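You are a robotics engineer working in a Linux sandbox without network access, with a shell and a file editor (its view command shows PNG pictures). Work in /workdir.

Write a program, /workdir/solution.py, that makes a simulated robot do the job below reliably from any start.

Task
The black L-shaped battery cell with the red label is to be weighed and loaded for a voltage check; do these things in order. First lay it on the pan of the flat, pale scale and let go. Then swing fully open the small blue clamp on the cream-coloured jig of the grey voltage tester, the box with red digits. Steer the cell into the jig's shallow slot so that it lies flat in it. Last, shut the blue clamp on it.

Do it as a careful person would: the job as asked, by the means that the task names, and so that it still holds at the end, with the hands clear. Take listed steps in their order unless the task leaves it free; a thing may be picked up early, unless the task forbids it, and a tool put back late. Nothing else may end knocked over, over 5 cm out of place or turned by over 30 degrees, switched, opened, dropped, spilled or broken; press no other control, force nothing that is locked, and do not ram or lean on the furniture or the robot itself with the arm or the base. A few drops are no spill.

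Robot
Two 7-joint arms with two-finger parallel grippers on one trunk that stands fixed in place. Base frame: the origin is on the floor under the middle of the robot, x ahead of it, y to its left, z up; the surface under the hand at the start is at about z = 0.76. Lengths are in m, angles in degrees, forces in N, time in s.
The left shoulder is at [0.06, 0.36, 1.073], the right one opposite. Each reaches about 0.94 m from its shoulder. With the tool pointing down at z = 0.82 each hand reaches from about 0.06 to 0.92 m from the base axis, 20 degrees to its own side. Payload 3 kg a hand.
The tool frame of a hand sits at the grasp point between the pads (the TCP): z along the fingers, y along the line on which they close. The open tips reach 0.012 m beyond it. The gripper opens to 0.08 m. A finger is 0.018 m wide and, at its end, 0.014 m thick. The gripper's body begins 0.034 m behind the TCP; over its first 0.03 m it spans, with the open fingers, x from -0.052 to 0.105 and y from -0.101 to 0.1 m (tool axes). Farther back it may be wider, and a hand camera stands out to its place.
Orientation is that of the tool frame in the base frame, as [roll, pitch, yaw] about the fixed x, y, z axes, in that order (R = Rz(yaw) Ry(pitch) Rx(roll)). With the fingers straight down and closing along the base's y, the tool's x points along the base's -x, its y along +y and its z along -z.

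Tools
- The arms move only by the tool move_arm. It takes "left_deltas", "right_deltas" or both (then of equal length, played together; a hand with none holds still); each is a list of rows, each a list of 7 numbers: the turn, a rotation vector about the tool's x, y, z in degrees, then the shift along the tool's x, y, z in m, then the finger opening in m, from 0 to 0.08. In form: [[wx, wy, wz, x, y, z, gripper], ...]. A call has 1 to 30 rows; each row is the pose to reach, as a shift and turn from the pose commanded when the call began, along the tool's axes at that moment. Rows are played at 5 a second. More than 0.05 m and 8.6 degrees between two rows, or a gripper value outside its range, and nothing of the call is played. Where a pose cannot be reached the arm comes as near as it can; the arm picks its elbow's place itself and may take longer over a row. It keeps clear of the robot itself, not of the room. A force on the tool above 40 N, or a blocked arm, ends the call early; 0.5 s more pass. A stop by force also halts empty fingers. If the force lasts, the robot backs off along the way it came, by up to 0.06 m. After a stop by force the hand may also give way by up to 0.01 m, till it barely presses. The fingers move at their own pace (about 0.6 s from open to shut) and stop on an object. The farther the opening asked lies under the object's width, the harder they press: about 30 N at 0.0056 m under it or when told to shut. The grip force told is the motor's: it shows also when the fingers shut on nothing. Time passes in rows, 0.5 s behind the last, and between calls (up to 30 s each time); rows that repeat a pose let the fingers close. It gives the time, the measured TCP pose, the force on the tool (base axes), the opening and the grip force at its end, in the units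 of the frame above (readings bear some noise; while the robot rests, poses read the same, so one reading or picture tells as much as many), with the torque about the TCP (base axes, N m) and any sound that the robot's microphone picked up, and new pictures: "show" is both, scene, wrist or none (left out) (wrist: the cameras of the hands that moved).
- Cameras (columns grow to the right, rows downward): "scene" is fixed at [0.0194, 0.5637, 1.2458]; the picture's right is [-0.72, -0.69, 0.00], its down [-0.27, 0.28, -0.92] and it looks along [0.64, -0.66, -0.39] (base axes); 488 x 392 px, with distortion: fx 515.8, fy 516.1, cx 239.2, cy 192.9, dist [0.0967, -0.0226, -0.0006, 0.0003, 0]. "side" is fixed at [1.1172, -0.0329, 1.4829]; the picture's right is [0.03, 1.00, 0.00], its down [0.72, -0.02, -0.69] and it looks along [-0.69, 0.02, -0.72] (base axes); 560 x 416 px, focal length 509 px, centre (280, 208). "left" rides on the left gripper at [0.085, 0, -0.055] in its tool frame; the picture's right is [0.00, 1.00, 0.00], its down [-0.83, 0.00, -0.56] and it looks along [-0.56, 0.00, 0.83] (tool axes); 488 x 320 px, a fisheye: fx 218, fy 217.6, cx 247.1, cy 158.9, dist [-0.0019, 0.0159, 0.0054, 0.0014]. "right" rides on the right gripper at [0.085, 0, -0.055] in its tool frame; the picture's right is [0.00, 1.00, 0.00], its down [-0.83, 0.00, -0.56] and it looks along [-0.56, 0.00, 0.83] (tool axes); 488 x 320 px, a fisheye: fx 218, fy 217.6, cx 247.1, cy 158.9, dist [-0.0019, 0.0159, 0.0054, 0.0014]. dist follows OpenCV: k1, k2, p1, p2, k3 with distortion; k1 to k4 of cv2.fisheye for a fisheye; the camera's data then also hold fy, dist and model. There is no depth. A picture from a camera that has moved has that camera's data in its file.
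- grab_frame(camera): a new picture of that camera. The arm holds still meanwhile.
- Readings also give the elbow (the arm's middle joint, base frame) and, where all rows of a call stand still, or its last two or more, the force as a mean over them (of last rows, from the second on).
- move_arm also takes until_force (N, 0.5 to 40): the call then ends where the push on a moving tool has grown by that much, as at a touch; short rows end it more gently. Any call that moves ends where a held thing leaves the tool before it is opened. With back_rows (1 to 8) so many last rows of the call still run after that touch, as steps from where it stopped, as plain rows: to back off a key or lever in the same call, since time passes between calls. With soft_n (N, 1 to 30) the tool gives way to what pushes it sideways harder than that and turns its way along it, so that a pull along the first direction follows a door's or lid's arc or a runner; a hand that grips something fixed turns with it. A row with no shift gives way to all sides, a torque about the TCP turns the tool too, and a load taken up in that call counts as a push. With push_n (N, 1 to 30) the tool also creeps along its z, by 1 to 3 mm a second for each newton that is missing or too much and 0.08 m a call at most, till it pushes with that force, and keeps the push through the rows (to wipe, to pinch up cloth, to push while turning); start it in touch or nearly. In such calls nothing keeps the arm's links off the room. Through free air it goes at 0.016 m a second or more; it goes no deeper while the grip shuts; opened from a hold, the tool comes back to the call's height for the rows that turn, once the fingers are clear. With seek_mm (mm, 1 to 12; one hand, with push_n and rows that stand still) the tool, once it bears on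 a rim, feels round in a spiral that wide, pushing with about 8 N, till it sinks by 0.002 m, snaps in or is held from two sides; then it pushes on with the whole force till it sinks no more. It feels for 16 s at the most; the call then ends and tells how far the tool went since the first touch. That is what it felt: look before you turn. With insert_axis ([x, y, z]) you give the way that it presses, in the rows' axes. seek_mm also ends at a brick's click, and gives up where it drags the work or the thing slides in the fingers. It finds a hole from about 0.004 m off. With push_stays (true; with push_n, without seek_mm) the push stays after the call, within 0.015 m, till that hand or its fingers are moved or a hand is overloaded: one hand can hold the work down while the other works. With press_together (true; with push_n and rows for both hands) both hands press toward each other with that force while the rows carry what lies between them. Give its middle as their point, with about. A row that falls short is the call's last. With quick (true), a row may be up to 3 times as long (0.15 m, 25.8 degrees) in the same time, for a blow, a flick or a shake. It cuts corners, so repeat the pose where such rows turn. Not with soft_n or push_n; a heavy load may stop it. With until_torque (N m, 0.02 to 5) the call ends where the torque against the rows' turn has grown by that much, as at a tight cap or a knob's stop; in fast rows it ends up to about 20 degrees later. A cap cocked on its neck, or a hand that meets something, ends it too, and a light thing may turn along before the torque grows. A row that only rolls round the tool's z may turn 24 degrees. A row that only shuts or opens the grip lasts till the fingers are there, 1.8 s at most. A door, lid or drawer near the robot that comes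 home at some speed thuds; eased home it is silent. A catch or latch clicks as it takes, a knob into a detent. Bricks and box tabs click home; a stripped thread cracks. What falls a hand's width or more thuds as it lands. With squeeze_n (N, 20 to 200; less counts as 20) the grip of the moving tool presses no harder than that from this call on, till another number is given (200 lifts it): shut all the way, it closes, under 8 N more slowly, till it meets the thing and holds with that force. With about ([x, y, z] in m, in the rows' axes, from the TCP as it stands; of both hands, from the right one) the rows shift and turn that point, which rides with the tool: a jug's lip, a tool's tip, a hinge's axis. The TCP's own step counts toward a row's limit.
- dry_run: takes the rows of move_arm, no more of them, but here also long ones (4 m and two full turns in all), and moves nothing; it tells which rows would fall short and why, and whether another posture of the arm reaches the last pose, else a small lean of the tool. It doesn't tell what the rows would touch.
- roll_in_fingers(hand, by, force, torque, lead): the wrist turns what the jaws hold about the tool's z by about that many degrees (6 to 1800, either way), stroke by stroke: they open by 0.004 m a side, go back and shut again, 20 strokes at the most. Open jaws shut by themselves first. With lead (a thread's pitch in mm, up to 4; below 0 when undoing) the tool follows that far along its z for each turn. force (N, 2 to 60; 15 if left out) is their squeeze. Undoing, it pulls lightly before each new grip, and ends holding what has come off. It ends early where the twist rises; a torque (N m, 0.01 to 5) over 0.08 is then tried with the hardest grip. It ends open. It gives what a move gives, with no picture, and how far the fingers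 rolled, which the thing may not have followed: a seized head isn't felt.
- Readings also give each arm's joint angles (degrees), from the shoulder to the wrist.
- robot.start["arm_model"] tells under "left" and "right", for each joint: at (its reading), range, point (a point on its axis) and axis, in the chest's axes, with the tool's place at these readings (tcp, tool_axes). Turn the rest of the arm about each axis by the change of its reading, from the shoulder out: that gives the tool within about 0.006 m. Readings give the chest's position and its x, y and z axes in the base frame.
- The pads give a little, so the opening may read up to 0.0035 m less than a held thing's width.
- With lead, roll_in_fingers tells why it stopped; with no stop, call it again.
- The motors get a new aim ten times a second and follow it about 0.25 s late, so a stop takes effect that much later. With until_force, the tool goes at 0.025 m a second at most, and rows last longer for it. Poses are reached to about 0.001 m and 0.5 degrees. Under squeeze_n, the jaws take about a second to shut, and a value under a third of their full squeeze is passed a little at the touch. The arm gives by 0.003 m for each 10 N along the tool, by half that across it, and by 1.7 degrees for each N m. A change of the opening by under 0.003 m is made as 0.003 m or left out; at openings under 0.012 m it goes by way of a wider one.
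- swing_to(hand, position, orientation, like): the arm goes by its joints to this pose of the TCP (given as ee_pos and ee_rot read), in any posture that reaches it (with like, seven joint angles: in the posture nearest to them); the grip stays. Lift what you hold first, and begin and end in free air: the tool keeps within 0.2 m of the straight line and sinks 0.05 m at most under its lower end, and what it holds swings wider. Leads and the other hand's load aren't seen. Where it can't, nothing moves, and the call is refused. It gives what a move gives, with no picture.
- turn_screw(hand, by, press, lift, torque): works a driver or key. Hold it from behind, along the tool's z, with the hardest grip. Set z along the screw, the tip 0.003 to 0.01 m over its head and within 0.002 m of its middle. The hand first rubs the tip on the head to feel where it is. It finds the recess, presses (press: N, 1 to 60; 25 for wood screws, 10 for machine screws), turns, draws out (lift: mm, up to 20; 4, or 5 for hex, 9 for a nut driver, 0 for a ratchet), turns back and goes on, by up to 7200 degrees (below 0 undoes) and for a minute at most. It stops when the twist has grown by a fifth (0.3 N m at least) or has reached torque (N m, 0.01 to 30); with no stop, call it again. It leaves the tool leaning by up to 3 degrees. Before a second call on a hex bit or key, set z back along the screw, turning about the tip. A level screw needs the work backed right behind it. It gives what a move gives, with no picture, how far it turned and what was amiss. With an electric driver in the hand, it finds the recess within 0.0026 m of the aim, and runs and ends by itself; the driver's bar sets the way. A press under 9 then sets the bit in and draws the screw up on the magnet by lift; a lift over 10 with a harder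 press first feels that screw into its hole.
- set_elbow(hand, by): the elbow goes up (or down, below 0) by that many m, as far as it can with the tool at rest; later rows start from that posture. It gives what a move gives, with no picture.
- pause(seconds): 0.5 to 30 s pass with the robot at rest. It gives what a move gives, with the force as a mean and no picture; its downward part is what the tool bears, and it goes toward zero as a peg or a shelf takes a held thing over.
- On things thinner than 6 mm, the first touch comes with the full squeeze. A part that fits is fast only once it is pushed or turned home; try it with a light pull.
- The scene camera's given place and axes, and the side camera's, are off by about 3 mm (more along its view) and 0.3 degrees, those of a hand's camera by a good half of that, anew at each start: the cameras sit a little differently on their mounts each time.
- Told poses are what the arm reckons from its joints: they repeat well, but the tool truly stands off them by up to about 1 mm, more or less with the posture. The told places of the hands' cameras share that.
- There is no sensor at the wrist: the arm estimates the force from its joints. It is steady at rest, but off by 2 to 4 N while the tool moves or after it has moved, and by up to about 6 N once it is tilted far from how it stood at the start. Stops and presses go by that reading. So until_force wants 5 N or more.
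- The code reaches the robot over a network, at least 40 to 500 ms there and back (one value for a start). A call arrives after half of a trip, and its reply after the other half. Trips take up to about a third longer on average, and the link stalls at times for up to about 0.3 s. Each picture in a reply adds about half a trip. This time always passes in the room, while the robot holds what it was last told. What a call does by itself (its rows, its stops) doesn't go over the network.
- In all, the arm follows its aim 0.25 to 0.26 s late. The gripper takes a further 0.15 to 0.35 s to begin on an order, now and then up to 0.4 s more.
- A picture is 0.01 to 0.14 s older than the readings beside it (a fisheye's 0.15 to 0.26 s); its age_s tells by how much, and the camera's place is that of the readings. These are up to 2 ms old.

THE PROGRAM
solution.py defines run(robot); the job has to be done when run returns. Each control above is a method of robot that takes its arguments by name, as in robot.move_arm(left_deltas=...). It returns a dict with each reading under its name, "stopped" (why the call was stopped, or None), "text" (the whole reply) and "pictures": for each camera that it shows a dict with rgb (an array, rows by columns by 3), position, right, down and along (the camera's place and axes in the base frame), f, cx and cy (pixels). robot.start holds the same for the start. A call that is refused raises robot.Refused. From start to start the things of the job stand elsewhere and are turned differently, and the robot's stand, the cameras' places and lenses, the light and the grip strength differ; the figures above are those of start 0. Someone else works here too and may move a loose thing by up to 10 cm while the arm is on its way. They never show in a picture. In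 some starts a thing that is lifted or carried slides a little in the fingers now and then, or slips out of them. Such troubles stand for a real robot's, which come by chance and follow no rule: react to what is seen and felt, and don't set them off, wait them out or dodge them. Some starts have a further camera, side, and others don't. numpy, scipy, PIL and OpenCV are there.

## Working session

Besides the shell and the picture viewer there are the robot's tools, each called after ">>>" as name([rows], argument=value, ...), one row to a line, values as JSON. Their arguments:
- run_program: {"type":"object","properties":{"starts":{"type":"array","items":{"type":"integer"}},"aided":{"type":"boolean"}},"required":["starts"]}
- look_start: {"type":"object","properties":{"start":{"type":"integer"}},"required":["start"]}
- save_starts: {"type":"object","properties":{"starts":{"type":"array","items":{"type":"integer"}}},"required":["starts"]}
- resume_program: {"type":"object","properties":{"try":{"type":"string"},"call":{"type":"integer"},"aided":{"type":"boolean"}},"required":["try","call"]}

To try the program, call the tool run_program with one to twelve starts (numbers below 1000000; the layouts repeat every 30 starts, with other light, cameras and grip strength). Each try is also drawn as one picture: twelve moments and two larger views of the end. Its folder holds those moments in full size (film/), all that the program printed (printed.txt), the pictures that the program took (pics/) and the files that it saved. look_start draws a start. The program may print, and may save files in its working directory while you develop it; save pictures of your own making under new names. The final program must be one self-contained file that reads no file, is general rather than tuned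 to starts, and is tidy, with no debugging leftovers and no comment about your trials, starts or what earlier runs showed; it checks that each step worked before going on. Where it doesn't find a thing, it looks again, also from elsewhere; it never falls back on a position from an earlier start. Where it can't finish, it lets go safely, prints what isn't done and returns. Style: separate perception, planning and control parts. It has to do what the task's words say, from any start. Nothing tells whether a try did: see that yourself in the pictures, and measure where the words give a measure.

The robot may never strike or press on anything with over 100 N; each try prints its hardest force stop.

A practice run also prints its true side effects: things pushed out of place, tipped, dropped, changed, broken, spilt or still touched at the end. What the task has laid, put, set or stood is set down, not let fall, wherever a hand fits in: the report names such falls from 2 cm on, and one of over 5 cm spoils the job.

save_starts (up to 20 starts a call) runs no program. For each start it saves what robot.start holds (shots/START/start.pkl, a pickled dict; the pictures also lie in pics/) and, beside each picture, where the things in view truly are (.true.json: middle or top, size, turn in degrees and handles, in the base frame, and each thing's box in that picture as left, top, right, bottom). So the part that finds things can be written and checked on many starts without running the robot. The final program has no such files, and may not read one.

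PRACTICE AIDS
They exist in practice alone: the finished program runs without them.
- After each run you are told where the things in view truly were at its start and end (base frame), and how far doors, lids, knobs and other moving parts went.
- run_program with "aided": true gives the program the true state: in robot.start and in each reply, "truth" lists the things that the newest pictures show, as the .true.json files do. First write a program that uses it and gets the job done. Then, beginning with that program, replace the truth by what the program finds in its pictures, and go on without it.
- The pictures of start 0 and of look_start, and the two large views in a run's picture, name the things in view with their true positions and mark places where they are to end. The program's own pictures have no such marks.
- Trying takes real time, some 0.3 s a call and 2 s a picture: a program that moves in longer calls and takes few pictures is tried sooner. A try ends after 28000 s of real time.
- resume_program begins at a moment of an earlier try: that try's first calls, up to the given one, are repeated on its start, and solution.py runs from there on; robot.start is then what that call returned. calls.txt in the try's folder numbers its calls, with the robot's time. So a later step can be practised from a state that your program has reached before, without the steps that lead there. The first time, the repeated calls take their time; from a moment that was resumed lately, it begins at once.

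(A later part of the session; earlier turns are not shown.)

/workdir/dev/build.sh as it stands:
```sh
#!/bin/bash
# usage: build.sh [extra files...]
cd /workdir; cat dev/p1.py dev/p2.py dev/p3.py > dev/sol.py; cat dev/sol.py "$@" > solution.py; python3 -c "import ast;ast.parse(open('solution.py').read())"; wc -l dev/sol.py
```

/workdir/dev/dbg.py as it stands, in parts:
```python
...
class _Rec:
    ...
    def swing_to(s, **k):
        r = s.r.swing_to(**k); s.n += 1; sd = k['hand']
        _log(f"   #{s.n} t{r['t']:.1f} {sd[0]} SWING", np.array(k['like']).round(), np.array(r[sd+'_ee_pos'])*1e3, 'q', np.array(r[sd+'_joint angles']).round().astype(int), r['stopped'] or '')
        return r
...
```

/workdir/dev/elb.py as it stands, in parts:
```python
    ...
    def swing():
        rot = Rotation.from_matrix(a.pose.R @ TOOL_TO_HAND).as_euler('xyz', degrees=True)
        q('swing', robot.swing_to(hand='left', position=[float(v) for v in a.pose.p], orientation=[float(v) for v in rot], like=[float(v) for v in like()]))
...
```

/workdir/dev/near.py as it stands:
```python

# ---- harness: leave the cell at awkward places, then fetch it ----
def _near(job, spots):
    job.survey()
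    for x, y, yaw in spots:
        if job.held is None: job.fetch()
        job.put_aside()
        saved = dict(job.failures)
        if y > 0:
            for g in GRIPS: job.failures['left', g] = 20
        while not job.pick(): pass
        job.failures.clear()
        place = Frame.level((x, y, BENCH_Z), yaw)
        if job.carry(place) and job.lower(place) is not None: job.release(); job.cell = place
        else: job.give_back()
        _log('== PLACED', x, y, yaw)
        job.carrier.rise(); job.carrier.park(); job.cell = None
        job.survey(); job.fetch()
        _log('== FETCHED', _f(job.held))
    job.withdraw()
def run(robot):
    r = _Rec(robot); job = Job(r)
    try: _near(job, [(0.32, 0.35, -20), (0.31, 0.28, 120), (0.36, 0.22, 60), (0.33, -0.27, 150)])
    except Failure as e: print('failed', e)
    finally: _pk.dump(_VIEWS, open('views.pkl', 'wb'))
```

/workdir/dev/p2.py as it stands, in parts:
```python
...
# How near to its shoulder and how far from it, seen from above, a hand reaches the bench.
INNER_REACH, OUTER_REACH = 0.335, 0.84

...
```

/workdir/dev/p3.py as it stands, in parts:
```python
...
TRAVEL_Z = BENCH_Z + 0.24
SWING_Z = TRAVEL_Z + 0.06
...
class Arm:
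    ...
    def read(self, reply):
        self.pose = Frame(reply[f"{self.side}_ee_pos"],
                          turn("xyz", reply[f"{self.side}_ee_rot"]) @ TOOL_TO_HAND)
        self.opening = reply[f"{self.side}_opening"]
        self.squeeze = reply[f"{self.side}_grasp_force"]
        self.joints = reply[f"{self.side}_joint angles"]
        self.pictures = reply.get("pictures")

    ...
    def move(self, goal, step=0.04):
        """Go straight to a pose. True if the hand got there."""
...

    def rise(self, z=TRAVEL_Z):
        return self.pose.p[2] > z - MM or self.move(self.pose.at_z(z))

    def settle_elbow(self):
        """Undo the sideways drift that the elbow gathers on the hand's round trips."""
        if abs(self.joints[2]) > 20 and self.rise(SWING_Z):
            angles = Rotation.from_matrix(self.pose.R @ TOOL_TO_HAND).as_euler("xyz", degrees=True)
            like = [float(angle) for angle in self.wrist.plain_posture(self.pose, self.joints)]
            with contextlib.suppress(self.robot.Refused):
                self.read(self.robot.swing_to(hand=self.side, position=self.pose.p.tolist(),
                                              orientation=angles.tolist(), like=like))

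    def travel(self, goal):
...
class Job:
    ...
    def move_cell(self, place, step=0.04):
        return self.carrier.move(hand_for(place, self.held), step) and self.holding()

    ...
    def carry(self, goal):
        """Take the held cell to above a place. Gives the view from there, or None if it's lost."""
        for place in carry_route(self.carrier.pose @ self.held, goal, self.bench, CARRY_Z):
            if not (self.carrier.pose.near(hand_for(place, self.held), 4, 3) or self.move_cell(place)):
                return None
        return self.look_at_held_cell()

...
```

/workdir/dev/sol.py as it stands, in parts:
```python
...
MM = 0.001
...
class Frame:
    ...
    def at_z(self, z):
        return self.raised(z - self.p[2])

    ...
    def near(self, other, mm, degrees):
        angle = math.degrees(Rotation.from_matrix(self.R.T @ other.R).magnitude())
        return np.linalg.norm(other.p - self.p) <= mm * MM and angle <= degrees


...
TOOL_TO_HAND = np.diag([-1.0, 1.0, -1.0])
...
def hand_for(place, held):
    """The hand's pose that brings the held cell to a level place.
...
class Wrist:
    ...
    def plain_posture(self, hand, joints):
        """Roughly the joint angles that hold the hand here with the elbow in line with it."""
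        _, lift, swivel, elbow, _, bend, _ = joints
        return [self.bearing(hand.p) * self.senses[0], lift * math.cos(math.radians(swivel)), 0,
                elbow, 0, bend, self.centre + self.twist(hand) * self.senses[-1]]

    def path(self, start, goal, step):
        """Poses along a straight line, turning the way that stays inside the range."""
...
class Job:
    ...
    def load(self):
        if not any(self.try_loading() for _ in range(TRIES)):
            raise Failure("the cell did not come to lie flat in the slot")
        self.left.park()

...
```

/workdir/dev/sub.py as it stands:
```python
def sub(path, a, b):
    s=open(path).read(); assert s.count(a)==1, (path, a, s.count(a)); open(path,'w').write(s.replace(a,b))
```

```bash
cd /workdir; grep -n "" runs/017_start59/log.txt | sed -n 18,75p | cut -c1-250
```

```text
18:< find cell 0 -> [321.1 250.4 759.9 y-155.5 t0.0] (6.7s)
19:< find_cell [649.5 273.3 778.3 y0.0 t0.0] [598.6 -82.3 776.4 y0.1 t0.0] -> [321.1 250.4 759.9 y-155.5 t0.0] (13.8s)
20:< survey -> None (21.8s)
21:> try_weighing
22:> pick
23:< choose_grip [321.1 250.4 759.9 y-155.5 t0.0] [649.5 273.3 778.3 y0.0 t0.0] [598.6 -82.3 776.4 y0.1 t0.0] -> 0 (0.0s)
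24:   #10 t38.7 l n24 g0.046  [324.4 265.6 999.7] [179.7  -0.1  24.8] F [ 0.2  0.3 -0.4] op 0.046 0.0 q [  38  -49  -20  170  -18   58 -122]  
25:   #11 t39.9 l n3 g0.046  [ 324.2  265.4 1059.6] [179.7  -0.1  24.9] F [-0.2 -1.2 -0.1] op 0.046 0.1 q [  39  -54  -18  163  -15   70 -122]  
26:   #12 t41.3 l SWING [  20.  -51.    0.  163.    0.   70. -136.] [ 324.3  265.1 1060.2] q [  21  -51   -2  163   -1   68 -134] 
27:   #13 t43.8 l n7 g0.046  [324.7 265.6 851.8] [179.7   0.2  24.3] F [-0.2 -0.8  0.6] op 0.046 0.0 q [  67  -25  -65  174  -53   28 -102]  
28:   #14 look left v4 [324.7 265.8 851.8 y-155.6 t0.4]
29:< track_lying_cell [321.1 250.4 759.9 y-155.5 t0.0] -> [320.8 251.2 760.1 y-155.5 t0.0] (0.7s)
30:   #15 t46.3 l n3 g0.046  [324.4 266.1 826.9] [-179.9   -0.2   24.4] F [1.  0.  0.6] op 0.046 0.0 q [  72  -12  -68  174  -48   16 -104]  ["left hand out of reach, approached as far as the arm can: row 2 (row 2: the arm would meet the robot's body
31:   #16 t47.1 l n2 g0.046  [324.4 266.  826.9] [-179.9   -0.3   24.4] F [1.  0.1 1. ] op 0.046 0.2 q [  72  -12  -68  174  -48   16 -104]  ["left hand out of reach, approached as far as the arm can: row 1 (row 1: the arm would meet the robot's body
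32:   #17 t48.0 l n2 g0.046  [324.4 266.  826.9] [-179.9   -0.3   24.4] F [1.  0.1 0.9] op 0.046 0.1 q [  72  -12  -68  174  -48   16 -104]  ["left hand out of reach, approached as far as the arm can: row 1 (row 1: the arm would meet the robot's body
33:< pick -> False (0.7s)
34:> pick
35:< choose_grip [320.8 251.2 760.1 y-155.5 t0.0] [649.5 273.3 778.3 y0.0 t0.0] [598.6 -82.3 776.4 y0.1 t0.0] -> 0 (0.0s)
36:   #18 t49.0 l n2 g0.046  [325.1 267.  852. ] [-179.9    0.2   24.5] F [ 0.1 -0.8  0.2] op 0.046 0.0 q [  66  -24  -64  174  -52   28 -102]  
37:   #19 look left v5 [324.7 267.1 851.8 y-155.6 t0.2]
38:< track_lying_cell [320.8 251.2 760.1 y-155.5 t0.0] -> [320.7 251.3 760.1 y-155.5 t0.0] (0.7s)
39:   #20 t51.4 l n3 g0.046  [324.2 265.9 832.2] [-179.9    0.2   24.4] F [ 0.1 -1.8  0.7] op 0.046 0.1 q [  72  -16  -69  174  -50   19 -103]  ["left hand out of reach, approached as far as the arm can: row 1 (row 1: the arm would meet the robot's b
40:   #21 t52.2 l n2 g0.046  [324.3 266.1 832.1] [-179.9    0.2   24.4] F [-0.1 -1.4  0.7] op 0.046 0.0 q [  72  -16  -69  173  -50   19 -103]  ["left hand out of reach, approached as far as the arm can: row 1 (row 1: the arm would meet the robot's b
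41:   #22 t53.0 l n2 g0.046  [324.3 266.1 832.1] [-179.9    0.2   24.4] F [ 0.  -1.3  0.7] op 0.046 0.1 q [  72  -16  -69  173  -50   19 -103]  ["left hand out of reach, approached as far as the arm can: row 1 (row 1: the arm would meet the robot's b
42:< pick -> False (0.7s)
43:> pick
44:< choose_grip [320.7 251.3 760.1 y-155.5 t0.0] [649.5 273.3 778.3 y0.0 t0.0] [598.6 -82.3 776.4 y0.1 t0.0] -> 0 (0.0s)
45:   #23 t53.8 l n2 g0.046  [323.7 266.7 843.7] [179.8  -0.2  24.9] F [-0.1  0.1  0.3] op 0.046 0.0 q [  68  -21  -65  174  -53   24 -101]  ["left hand out of reach, approached as far as the arm can: row 1 (row 1: the arm would meet the robot's body
46:   #24 t54.8 l n2 g0.046  [325.  266.8 852.8] [-179.8   -0.1   24.3] F [-0.8  0.2  1.3] op 0.046 0.0 q [  66  -24  -63  174  -52   28 -102]  
47:   #25 look left v6 [324.9 266.8 852.7 y-155.7 t0.2]
48:< track_lying_cell [320.7 251.3 760.1 y-155.5 t0.0] -> [320.6 251.2 760.0 y-155.6 t0.0] (0.6s)
49:   #26 t57.0 l n3 g0.046  [324.1 266.3 832.2] [-179.9    0.3   24.3] F [-1.1 -1.   0.9] op 0.046 0.1 q [  72  -16  -69  174  -50   19 -103]  ["left hand out of reach, approached as far as the arm can: row 1 (row 1: the arm would meet the robot's b
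50:   #27 t57.8 l n2 g0.046  [324.  266.8 832.4] [-179.8    0.3   24.3] F [-1.3 -0.6  1. ] op 0.046 0.1 q [  72  -16  -69  174  -50   19 -103]  ["left hand out of reach, approached as far as the arm can: row 1 (row 1: the arm would meet the robot's b
51:   #28 t58.6 l n2 g0.046  [324.  266.8 832.4] [-179.8    0.3   24.3] F [-1.3 -0.6  1. ] op 0.046 0.1 q [  72  -16  -69  174  -50   19 -103]  ["left hand out of reach, approached as far as the arm can: row 1 (row 1: the arm would meet the robot's b
52:< pick -> False (0.6s)
53:> pick
54:< choose_grip [320.6 251.2 760.0 y-155.6 t0.0] [649.5 273.3 778.3 y0.0 t0.0] [598.6 -82.3 776.4 y0.1 t0.0] -> 0 (0.0s)
55:   #29 t59.6 l n2 g0.046  [324.  266.5 851.3] [179.7  -0.3  24.3] F [ 0.4 -1.   0.9] op 0.046 0.2 q [  67  -25  -65  174  -54   27 -101]  
56:   #30 look left v7 [324.1 266.4 851.3 y-155.7 t0.4]
57:< track_lying_cell [320.6 251.2 760.0 y-155.6 t0.0] -> [320.7 251.2 760.0 y-155.6 t0.0] (0.7s)
58:   #31 t62.0 l n3 g0.046  [324.2 265.7 843.4] [179.7  -0.3  24.3] F [-0.5 -1.1  1.1] op 0.046 0.0 q [  69  -21  -67  174  -54   24 -101]  ["left hand out of reach, approached as far as the arm can: row 1 (row 1: the arm would meet the robot's body
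59:   #32 t62.8 l n3 g0.046  [324.1 266.4 843.4] [179.7  -0.3  24.3] F [-0.5 -0.4  0.9] op 0.046 0.0 q [  69  -21  -67  174  -54   24 -101]  ["left hand out of reach, approached as far as the arm can: row 1 (row 1: the arm would meet the robot's body
60:   #33 t63.6 l n3 g0.046  [324.1 266.4 843.4] [179.7  -0.3  24.3] F [-0.5 -0.4  0.9] op 0.046 0.0 q [  69  -21  -67  174  -54   24 -101]  ["left hand out of reach, approached as far as the arm can: row 1 (row 1: the arm would meet the robot's body
61:< pick -> False (0.7s)
62:> pick
63:< choose_grip [320.7 251.2 760.0 y-155.6 t0.0] [649.5 273.3 778.3 y0.0 t0.0] [598.6 -82.3 776.4 y0.1 t0.0] -> 1 (0.0s)
64:   #34 t65.2 l n5 g0.046  [324.6 267.  999.5] [179.8  -0.2  24.4] F [ 0.1 -1.5 -1.1] op 0.046 0.0 q [  59  -59  -43  168  -39   68 -105]  
65:   #35 t70.6 l n24 g0.046  [324.7 266.2 999.7] [ 179.9   -0.3 -169.3] F [0.8 1.  0.3] op 0.046 0.1 q [ 26 -47  -8 170  -7  57  35]  
66:   #36 t71.8 l n3 g0.046  [ 323.8  266.8 1000.3] [-179.7    0.2 -155.5] F [-0.7  0.6  0.7] op 0.046 0.0 q [ 24 -47  -6 170  -5  57  48]  
67:   #37 t73.8 l n5 g0.046  [323.7 266.3 851.9] [-179.9   -0.1 -155.7] F [-2.1 -0.4  0.8] op 0.046 0.0 q [ 67 -25 -65 174 -54  28  79]  
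68:   #38 look left v8 [323.6 266.3 851.9 y24.4 t0.1]
69:< track_lying_cell [320.7 251.2 760.0 y-155.6 t0.0] -> [320.7 250.0 760.0 y-155.6 t0.0] (0.8s)
70:   #39 t76.4 l n3 g0.046  [324.9 266.1 821.7] [ 179.7   -0.2 -155.6] F [-1.3 -1.3 -0.5] op 0.046 0.1 q [ 76 -10 -70 174 -44  14  73]  ["left hand out of reach, approached as far as the arm can: row 2 (row 2: the arm would meet the robot's body; sh
71:   #40 t77.2 l n2 g0.046  [324.9 266.3 821.6] [ 179.7   -0.1 -155.6] F [-1.3 -1.1 -0.6] op 0.046 0.0 q [ 76 -10 -70 174 -44  14  73]  ["left hand out of reach, approached as far as the arm can: row 1 (row 1: the arm would meet the robot's body; sh
72:   #41 t78.0 l n2 g0.046  [324.9 266.3 821.6] [ 179.7   -0.1 -155.6] F [-1.2 -1.  -0.5] op 0.046 0.1 q [ 76 -10 -70 174 -44  14  73]  ["left hand out of reach, approached as far as the arm can: row 1 (row 1: the arm would meet the robot's body; sh
73:< pick -> False (0.8s)
74:> pick
75:< choose_grip [320.7 250.0 760.0 y-155.6 t0.0] [649.5 273.3 778.3 y0.0 t0.0] [598.6 -82.3 776.4 y0.1 t0.0] -> 2 (0.0s)
```

```bash
cd /workdir; python3 - <<'EOF'
import sys; sys.path.insert(0,'dev')
from sub import sub
sub('dev/p3.py', '''    def rise(self, z=TRAVEL_Z):
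        return self.pose.p[2] > z - MM or self.move(self.pose.at_z(z))

    def settle_elbow(self):
        """Undo the sideways drift that the elbow gathers on the hand's round trips."""
        if abs(self.joints[2]) > 20 and self.rise(SWING_Z):
            angles = Rotation.from_matrix(self.pose.R @ TOOL_TO_HAND).as_euler("xyz", degrees=True)
            like = [float(angle) for angle in self.wrist.plain_posture(self.pose, self.joints)]
            with contextlib.suppress(self.robot.Refused):
                self.read(self.robot.swing_to(hand=self.side, position=self.pose.p.tolist(),
                                              orientation=angles.tolist(), like=like))
''', '''    def swing(self, goal):
        """Go to a pose by the joints, bringing the elbow in line. True if the hand got there."""
        angles = Rotation.from_matrix(goal.R @ TOOL_TO_HAND).as_euler("xyz", degrees=True)
        like = [float(angle) for angle in self.wrist.plain_posture(goal, self.joints)]
        with contextlib.suppress(self.robot.Refused):
            self.read(self.robot.swing_to(hand=self.side, position=goal.p.tolist(),
                                          orientation=angles.tolist(), like=like))
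        return self.pose.near(goal, 5, 3)

    def rise(self, z=TRAVEL_Z):
        """Lift the empty hand straight up; by the joints if its posture bars that way."""
        goal = self.pose.at_z(z)
        return self.pose.p[2] > z - 5 * MM or self.move(goal) or self.swing(goal)

    def settle_elbow(self):
        """Undo the sideways drift that the elbow gathers on the hand's round trips."""
        if abs(self.joints[2]) > 20 and self.rise(SWING_Z):
            self.swing(self.pose)
''')
sub('dev/p3.py', '''            if not (self.carrier.pose.near(hand_for(place, self.held), 4, 3) or self.move_cell(place)):
                return None
''', '''            there = self.carrier.pose.near(hand_for(place, self.held), 4, 3)
            if not (there or self.move_cell(place)):
                return None
''')
EOF
sed -i 's/\[(0.32, 0.35, -20), (0.31, 0.28, 120), (0.36, 0.22, 60), (0.33, -0.27, 150)\]/[(0.315, 0.28, 120), (0.33, 0.22, 60), (0.32, 0.42, -100), (0.33, -0.27, 150)]/' dev/near.py
sed -i "s/\[l for l in r\['text'\].split('\\\\n') if not/[l[-70:] for l in r['text'].split('\\\\n') if not/" dev/dbg.py; grep -n "extra = " dev/dbg.py
dev/build.sh dev/dbg.py dev/near.py
```

```text
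18:        extra = [l[-70:] for l in r['text'].split('\n') if not l.startswith(('t:', 'left_', 'right_', 'chest', 'left joints', 'right joints', 'stopped in', 'stops so'))]
1162 dev/sol.py
```

>>> run_program(starts=[29], aided=true)

```text
start 29: the program ran to its end; ended at 934 s after 366 calls; force stops 0; side effects: none; picture: runs/021_start29/film.png
truly, at the start (base frame, m): red-flagged battery cell middle [0.321, 0.251, 0.762], turned -155.0 degrees; small steel-top scale pan top [0.668, 0.275, 0.778], turned -90.0 degrees; blue tester clamp middle [0.648, -0.111, 0.796], turned to -0.0 degrees (shut 0.0, open 62.0); tester jig top [0.6, -0.08, 0.778], turned -90.0 degrees; gauge zero key middle [0.57, 0.1, 0.921], slid to -0.0 (shut 0.0, open 0.002); orange gauge lifter middle [0.588, 0.125, 0.828], slid to -0.0 (shut 0.0, open 0.02); small steel-top scale tare button middle [0.564, 0.22, 0.779], slid to -0.0 (shut 0.0, open 0.002); thickness gauge middle [0.625, 0.1, 0.855], turned -90.0 degrees; small steel-top scale middle [0.65, 0.275, 0.769], turned -90.0 degrees; cell tabs middle [0.309, 0.204, 0.762], turned to -0.0 degrees (shut 0.0, open 20.0); battery cell middle [0.474, -0.473, 0.862], turned -89.0 degrees; battery cell middle [0.375, -0.475, 0.862], turned -88.0 degrees; cell tabs middle [0.512, -0.503, 0.863], turned to 17.4 degrees (shut 0.0, open 20.0); cell tabs middle [0.413, -0.505, 0.863], turned to 17.4 degrees (shut 0.0, open 20.0); tester power switch middle [0.687, -0.028, 0.801], turned to 22.0 degrees (shut -22.0, open 22.0); cell tabs middle [0.314, -0.507, 0.863], turned to 17.4 degrees (shut 0.0, open 20.0)
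truly, at the end (base frame, m): red-flagged battery cell middle [0.355, -0.262, 0.762], turned -109.0 degrees; small steel-top scale pan top [0.668, 0.275, 0.778], turned -90.0 degrees; blue tester clamp middle [0.648, -0.111, 0.796], turned to -0.0 degrees (shut 0.0, open 62.0); tester jig top [0.6, -0.08, 0.778], turned -90.0 degrees; cell tabs middle [0.317, -0.631, 0.863], turned to 12.7 degrees (shut 0.0, open 20.0); battery cell middle [0.279, -0.601, 0.862], turned -89.0 degrees; cell tray middle [0.376, -0.537, 0.861], turned -89.0 degrees; battery cell middle [0.477, -0.597, 0.862], turned -89.0 degrees; cell tray middle [0.376, -0.537, 0.852], turned -89.0 degrees; cell tabs middle [0.314, -0.507, 0.863], turned to 17.4 degrees (shut 0.0, open 20.0); cell tabs middle [0.413, -0.505, 0.863], turned to 17.4 degrees (shut 0.0, open 20.0); cell tray middle [0.376, -0.537, 0.842], turned -89.0 degrees; battery cell middle [0.375, -0.475, 0.862], turned -88.0 degrees; cell tray middle [0.376, -0.537, 0.833], turned -89.0 degrees; cell tabs middle [0.515, -0.627, 0.863], turned to 16.5 degrees (shut 0.0, open 20.0); battery cell middle [0.276, -0.478, 0.862], turned -89.0 degrees
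truly, parts that move: blue tester clamp turns from 0 (shut) to 62 (open) degrees: -0 at the start, -0 to -0 on the way, -0 at the end; gauge zero key slides from 0 (shut) to 2 (open) mm: -0 at the start, -0 to -0 on the way, -0 at the end; orange gauge lifter slides from 0 (shut) to 20 (open) mm: -0 at the start, -0 to -0 on the way, -0 at the end; small steel-top scale tare button slides from 0 (shut) to 2 (open) mm: -0 at the start, -0 to -0 on the way, -0 at the end; cell tabs turns from 0 (shut) to 20 (open) degrees: -0 at the start, -0 to -0 on the way, -0 at the end; cell tabs turns from 0 (shut) to 20 (open) degrees: 17.4 at the start, 17.4 to 17.4 on the way, 17.4 at the end; cell tabs turns from 0 (shut) to 20 (open) degrees: 17.4 at the start, 17.4 to 17.4 on the way, 17.4 at the end; tester power switch turns from -22 (shut) to 22 (open) degrees: 22 at the start, 22 to 22 on the way, 22 at the end
```

```bash
cd /workdir; python3 dev/summ.py runs/021_start29 | cut -c1-900; cat runs/021_start29/printed.txt; grep -n "short by" runs/021_start29/log.txt | cut -c1-250 | head -20
```

```text
021_start29 SURVEY swing swing swing gR0 swing swing pick+ aside low-0.6 g0 swing swing pick+ aside low-0.1 gR1 swing pick+ low-0.4 
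  == PLACED 0.315 0.28 120 <['1: the arm would meet the other arm; short by 0.016 m and 0.0 degree> <['1: the arm would meet the other arm; short by 0.034 m and 0.0 degree> <['1: the arm would meet the other arm; short by 0.034 m and 0.0 degree> swing swing SURVEY swing swing gR0 swing swing pick+ aside low-1.0 g0 swing swing pick+ 
  == FETCHED [9.9 12.4 -13.1 y-0.2 t0.4] aside low-0.3 gR1 swing pick+ low-0.3 
  == PLACED 0.33 0.22 60 SURVEY swing swing swing gR0 swing swing pick+ aside low-0.6 g0 swing swing pick+ 
  == FETCHED [10.2 12.5 -12.6 y0.1 t0.4] aside low0.22 gR3 pick+ <[' row 2 (row 2: the arm is stretched; short by 0.006 m and 0.0 degree> <[' row 1 (row 1: the arm is stretched; short by 0.033 m and 0.0 degree> <[' row 1 (row 1: the arm is stretched; short by 0.033 m and 0.0 degree> giveback <['ow 15 (row 15: the arm is stretched; short by 0.003 m and 0.0 degree> 
  == PLACED 0.32 0.42 -100 <[' row 4 (row 4: the arm is stretched; short by 0.029 m and 0.0 degree> <[': row 1 (row 1: the arm is stretched; short by 0.02 m and 0.0 degree> <[' row 1 (row 1: the arm is stretched; short by 0.017 m and 0.0 degree> <[' row 1 (row 1: the arm is stretched; short by 0.004 m and 0.0 degree> swing SURVEY swing swing swing g0 swing pick+ 
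  == FETCHED [10.0 11.3 -12.6 y0.3 t0.2] aside low-0.1 g0 pick+ low-0.2 
  == PLACED 0.33 -0.27 150 SURVEY swing swing swing g0 pick+ 
  == FETCHED [10.4 11.5 -12.4 y0.4 t0.4] aside low-0.3 swing
133:   #87 t222.0 r n5 g0.046  [331.2 277.6 864.9] [180.   -0.1 120.2] F [-1.3  1.4  0.4] op 0.0458 0.0 q [ 81  41 -17  92  15  49 118]  ['1: the arm would meet the other arm; short by 0.016 m and 0.0 degrees)']
134:   #88 t223.0 r n5 g0.046  [331.4 277.6 864.9] [180.   -0.1 120.2] F [-1.3  1.4  0.2] op 0.0458 0.0 q [ 81  41 -17  92  15  49 118]  ['1: the arm would meet the other arm; short by 0.034 m and 0.0 degrees)']
135:   #89 t224.1 r n5 g0.046  [331.4 277.6 865. ] [180.   -0.1 120.2] F [-1.2  1.5  0.2] op 0.0458 0.2 q [ 81  41 -17  92  15  49 118]  ['1: the arm would meet the other arm; short by 0.034 m and 0.0 degrees)']
388:   #252 t651.6 r n4 g0.0  [413.  363.  804.9] [180.    0.  -11.4] F [-0.8  0.  -0.3] op 0.0371 22.6 q [  62   81    9   26   -9   73 -103]  [' row 2 (row 2: the arm is stretched; short by 0.006 m and 0.0 degrees)']
389:   #253 t652.7 r n2 g0.0  [412.9 363.5 805.7] [-180.     0.   -10.9] F [-0.4 -0.2 -0.6] op 0.0371 22.5 q [  62   81    9   25   -9   74 -104]  [' row 1 (row 1: the arm is stretched; short by 0.033 m and 0.0 degrees)']
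390:   #254 t653.7 r n2 g0.0  [411.4 363.7 806. ] [-180.     0.   -10.9] F [-0.8  0.1 -1.4] op 0.0371 22.4 q [  62   82    8   23   -9   75 -104]  [' row 1 (row 1: the arm is stretched; short by 0.033 m and 0.0 degrees)']
393:   #256 t659.5 r n23 g0.0 {'until_force': 6} [410.5 361.3 775.4] [-179.9    0.   -10.9] F [-0.2 -0.4 -1. ] op 0.0371 22.8 q [  64   82    2   28   -2   70 -105]  ['ow 15 (row 15: the arm is stretched; short by 0.003 m and 0.0 degrees)']
398:   #259 t665.2 r n5 g0.046  [409.9 360.  971.4] [-179.8   -0.1  -10.9] F [ 0.5  0.1 -0.2] op 0.0462 0.1 q [  64   67    2   27   -2   86 -105]  [' row 4 (row 4: the arm is stretched; short by 0.029 m and 0.0 degrees)']
399:   #260 t666.3 r n2 g0.046  [409.6 358.1 979.7] [-179.9   -0.1  -10.9] F [-0.6 -0.6  0.4] op 0.0462 0.0 q [  64   65    1   29   -1   86 -105]  [': row 1 (row 1: the arm is stretched; short by 0.02 m and 0.0 degrees)']
400:   #261 t667.4 r n2 g0.046  [409.3 358.2 983.5] [-179.8   -0.1  -10.9] F [-0.5 -0.6 -0.5] op 0.0462 0.0 q [  64   65    1   28   -1   86 -105]  [' row 1 (row 1: the arm is stretched; short by 0.017 m and 0.0 degrees)']
402:   #263 t671.3 r n2 g0.08  [ 408.4  355.8 1000. ] [-179.7   -0.1  -10.9] F [-1.  -0.1 -0.6] op 0.0801 0.1 q [  64   64    1   27   -1   88 -105]  [' row 1 (row 1: the arm is stretched; short by 0.004 m and 0.0 degrees)']
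```

```bash
cd /workdir; ls shots | tr '\n' ' '; python3 - <<'EOF'
import json,glob,math,os
for s in range(30):
    fs=glob.glob(f'shots/{s}/**/*.true.json',recursive=True)
    T={}
    for f in fs:
        d=json.load(open(f))
        items=d if isinstance(d,list) else d.get('things',d)
        for t in items: T[t['name']]=t
    if not T: print(s,'none'); continue
    c=T.get('red-flagged battery cell'); j=T.get('tester jig')
    if not c or not j: print(s,'missing'); continue
    cp=c.get('middle') or c.get('centre') or c.get('top'); jp=j.get('top') or j.get('middle') or j.get('centre')
    print(s, cp[:2], 'rel', round(cp[0]-jp[0],3), round(cp[1]-jp[1],3), 'jig', jp[:2], 'dL %.3f dR %.3f'%(math.hypot(cp[0]-.06,cp[1]-.36), math.hypot(cp[0]-.06,cp[1]+.36)))
EOF
```

```text
0 1 10 11 12 13 14 15 16 17 18 19 2 20 21 22 23 24 25 26 27 28 29 3 4 5 6 7 8 9 0 [0.5, -0.006] rel -0.15 0.124 jig [0.65, -0.13] dL 0.572 dR 0.565
1 [0.415, 0.045] rel -0.235 0.125 jig [0.65, -0.08] dL 0.475 dR 0.539
2 [0.426, -0.111] rel -0.274 -0.031 jig [0.7, -0.08] dL 0.596 dR 0.443
3 [0.533, 0.166] rel -0.117 0.296 jig [0.65, -0.13] dL 0.511 dR 0.707
4 [0.481, -0.105] rel -0.169 0.075 jig [0.65, -0.18] dL 0.627 dR 0.492
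5 [0.306, -0.003] rel -0.244 0.127 jig [0.55, -0.13] dL 0.439 dR 0.434
6 [0.379, -0.028] rel -0.271 0.052 jig [0.65, -0.08] dL 0.502 dR 0.460
7 [0.411, 0.039] rel -0.289 0.119 jig [0.7, -0.08] dL 0.476 dR 0.531
8 [0.416, -0.191] rel -0.234 -0.011 jig [0.65, -0.18] dL 0.656 dR 0.394
9 [0.516, -0.132] rel -0.134 -0.002 jig [0.65, -0.13] dL 0.671 dR 0.510
10 [0.409, -0.094] rel -0.241 -0.014 jig [0.65, -0.08] dL 0.573 dR 0.439
11 [0.435, 0.275] rel -0.215 0.405 jig [0.65, -0.13] dL 0.385 dR 0.737
12 [0.379, 0.162] rel -0.271 0.292 jig [0.65, -0.13] dL 0.375 dR 0.612
13 [0.431, 0.212] rel -0.219 0.392 jig [0.65, -0.18] dL 0.399 dR 0.682
14 [0.365, -0.113] rel -0.285 -0.033 jig [0.65, -0.08] dL 0.563 dR 0.392
15 [0.379, -0.021] rel -0.271 0.109 jig [0.65, -0.13] dL 0.497 dR 0.465
16 [0.484, -0.168] rel -0.166 -0.038 jig [0.65, -0.13] dL 0.677 dR 0.465
17 [0.445, -0.021] rel -0.205 0.109 jig [0.65, -0.13] dL 0.542 dR 0.513
18 [0.438, 0.258] rel -0.262 0.388 jig [0.7, -0.13] dL 0.392 dR 0.724
19 [0.426, -0.109] rel -0.174 0.071 jig [0.6, -0.18] dL 0.595 dR 0.444
20 [0.432, 0.176] rel -0.218 0.256 jig [0.65, -0.08] dL 0.415 dR 0.652
21 [0.402, 0.091] rel -0.248 0.221 jig [0.65, -0.13] dL 0.435 dR 0.566
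22 [0.381, 0.052] rel -0.269 0.232 jig [0.65, -0.18] dL 0.445 dR 0.522
23 [0.338, -0.175] rel -0.262 0.005 jig [0.6, -0.18] dL 0.603 dR 0.334
24 [0.484, 0.151] rel -0.166 0.331 jig [0.65, -0.18] dL 0.473 dR 0.664
25 [0.514, 0.266] rel -0.136 0.396 jig [0.65, -0.13] dL 0.464 dR 0.773
26 [0.429, -0.064] rel -0.221 0.066 jig [0.65, -0.13] dL 0.562 dR 0.473
27 [0.424, -0.147] rel -0.226 -0.017 jig [0.65, -0.13] dL 0.624 dR 0.422
28 [0.455, -0.138] rel -0.195 0.042 jig [0.65, -0.18] dL 0.636 dR 0.453
29 [0.321, 0.251] rel -0.279 0.331 jig [0.6, -0.08] dL 0.283 dR 0.664
```

```bash
cd /workdir; sed -i 's/INNER_REACH, OUTER_REACH = 0.335, 0.84/INNER_REACH, OUTER_REACH = 0.335, 0.79/' dev/p2.py; dev/build.sh dev/dbg.py
```

```text
1162 dev/sol.py
```

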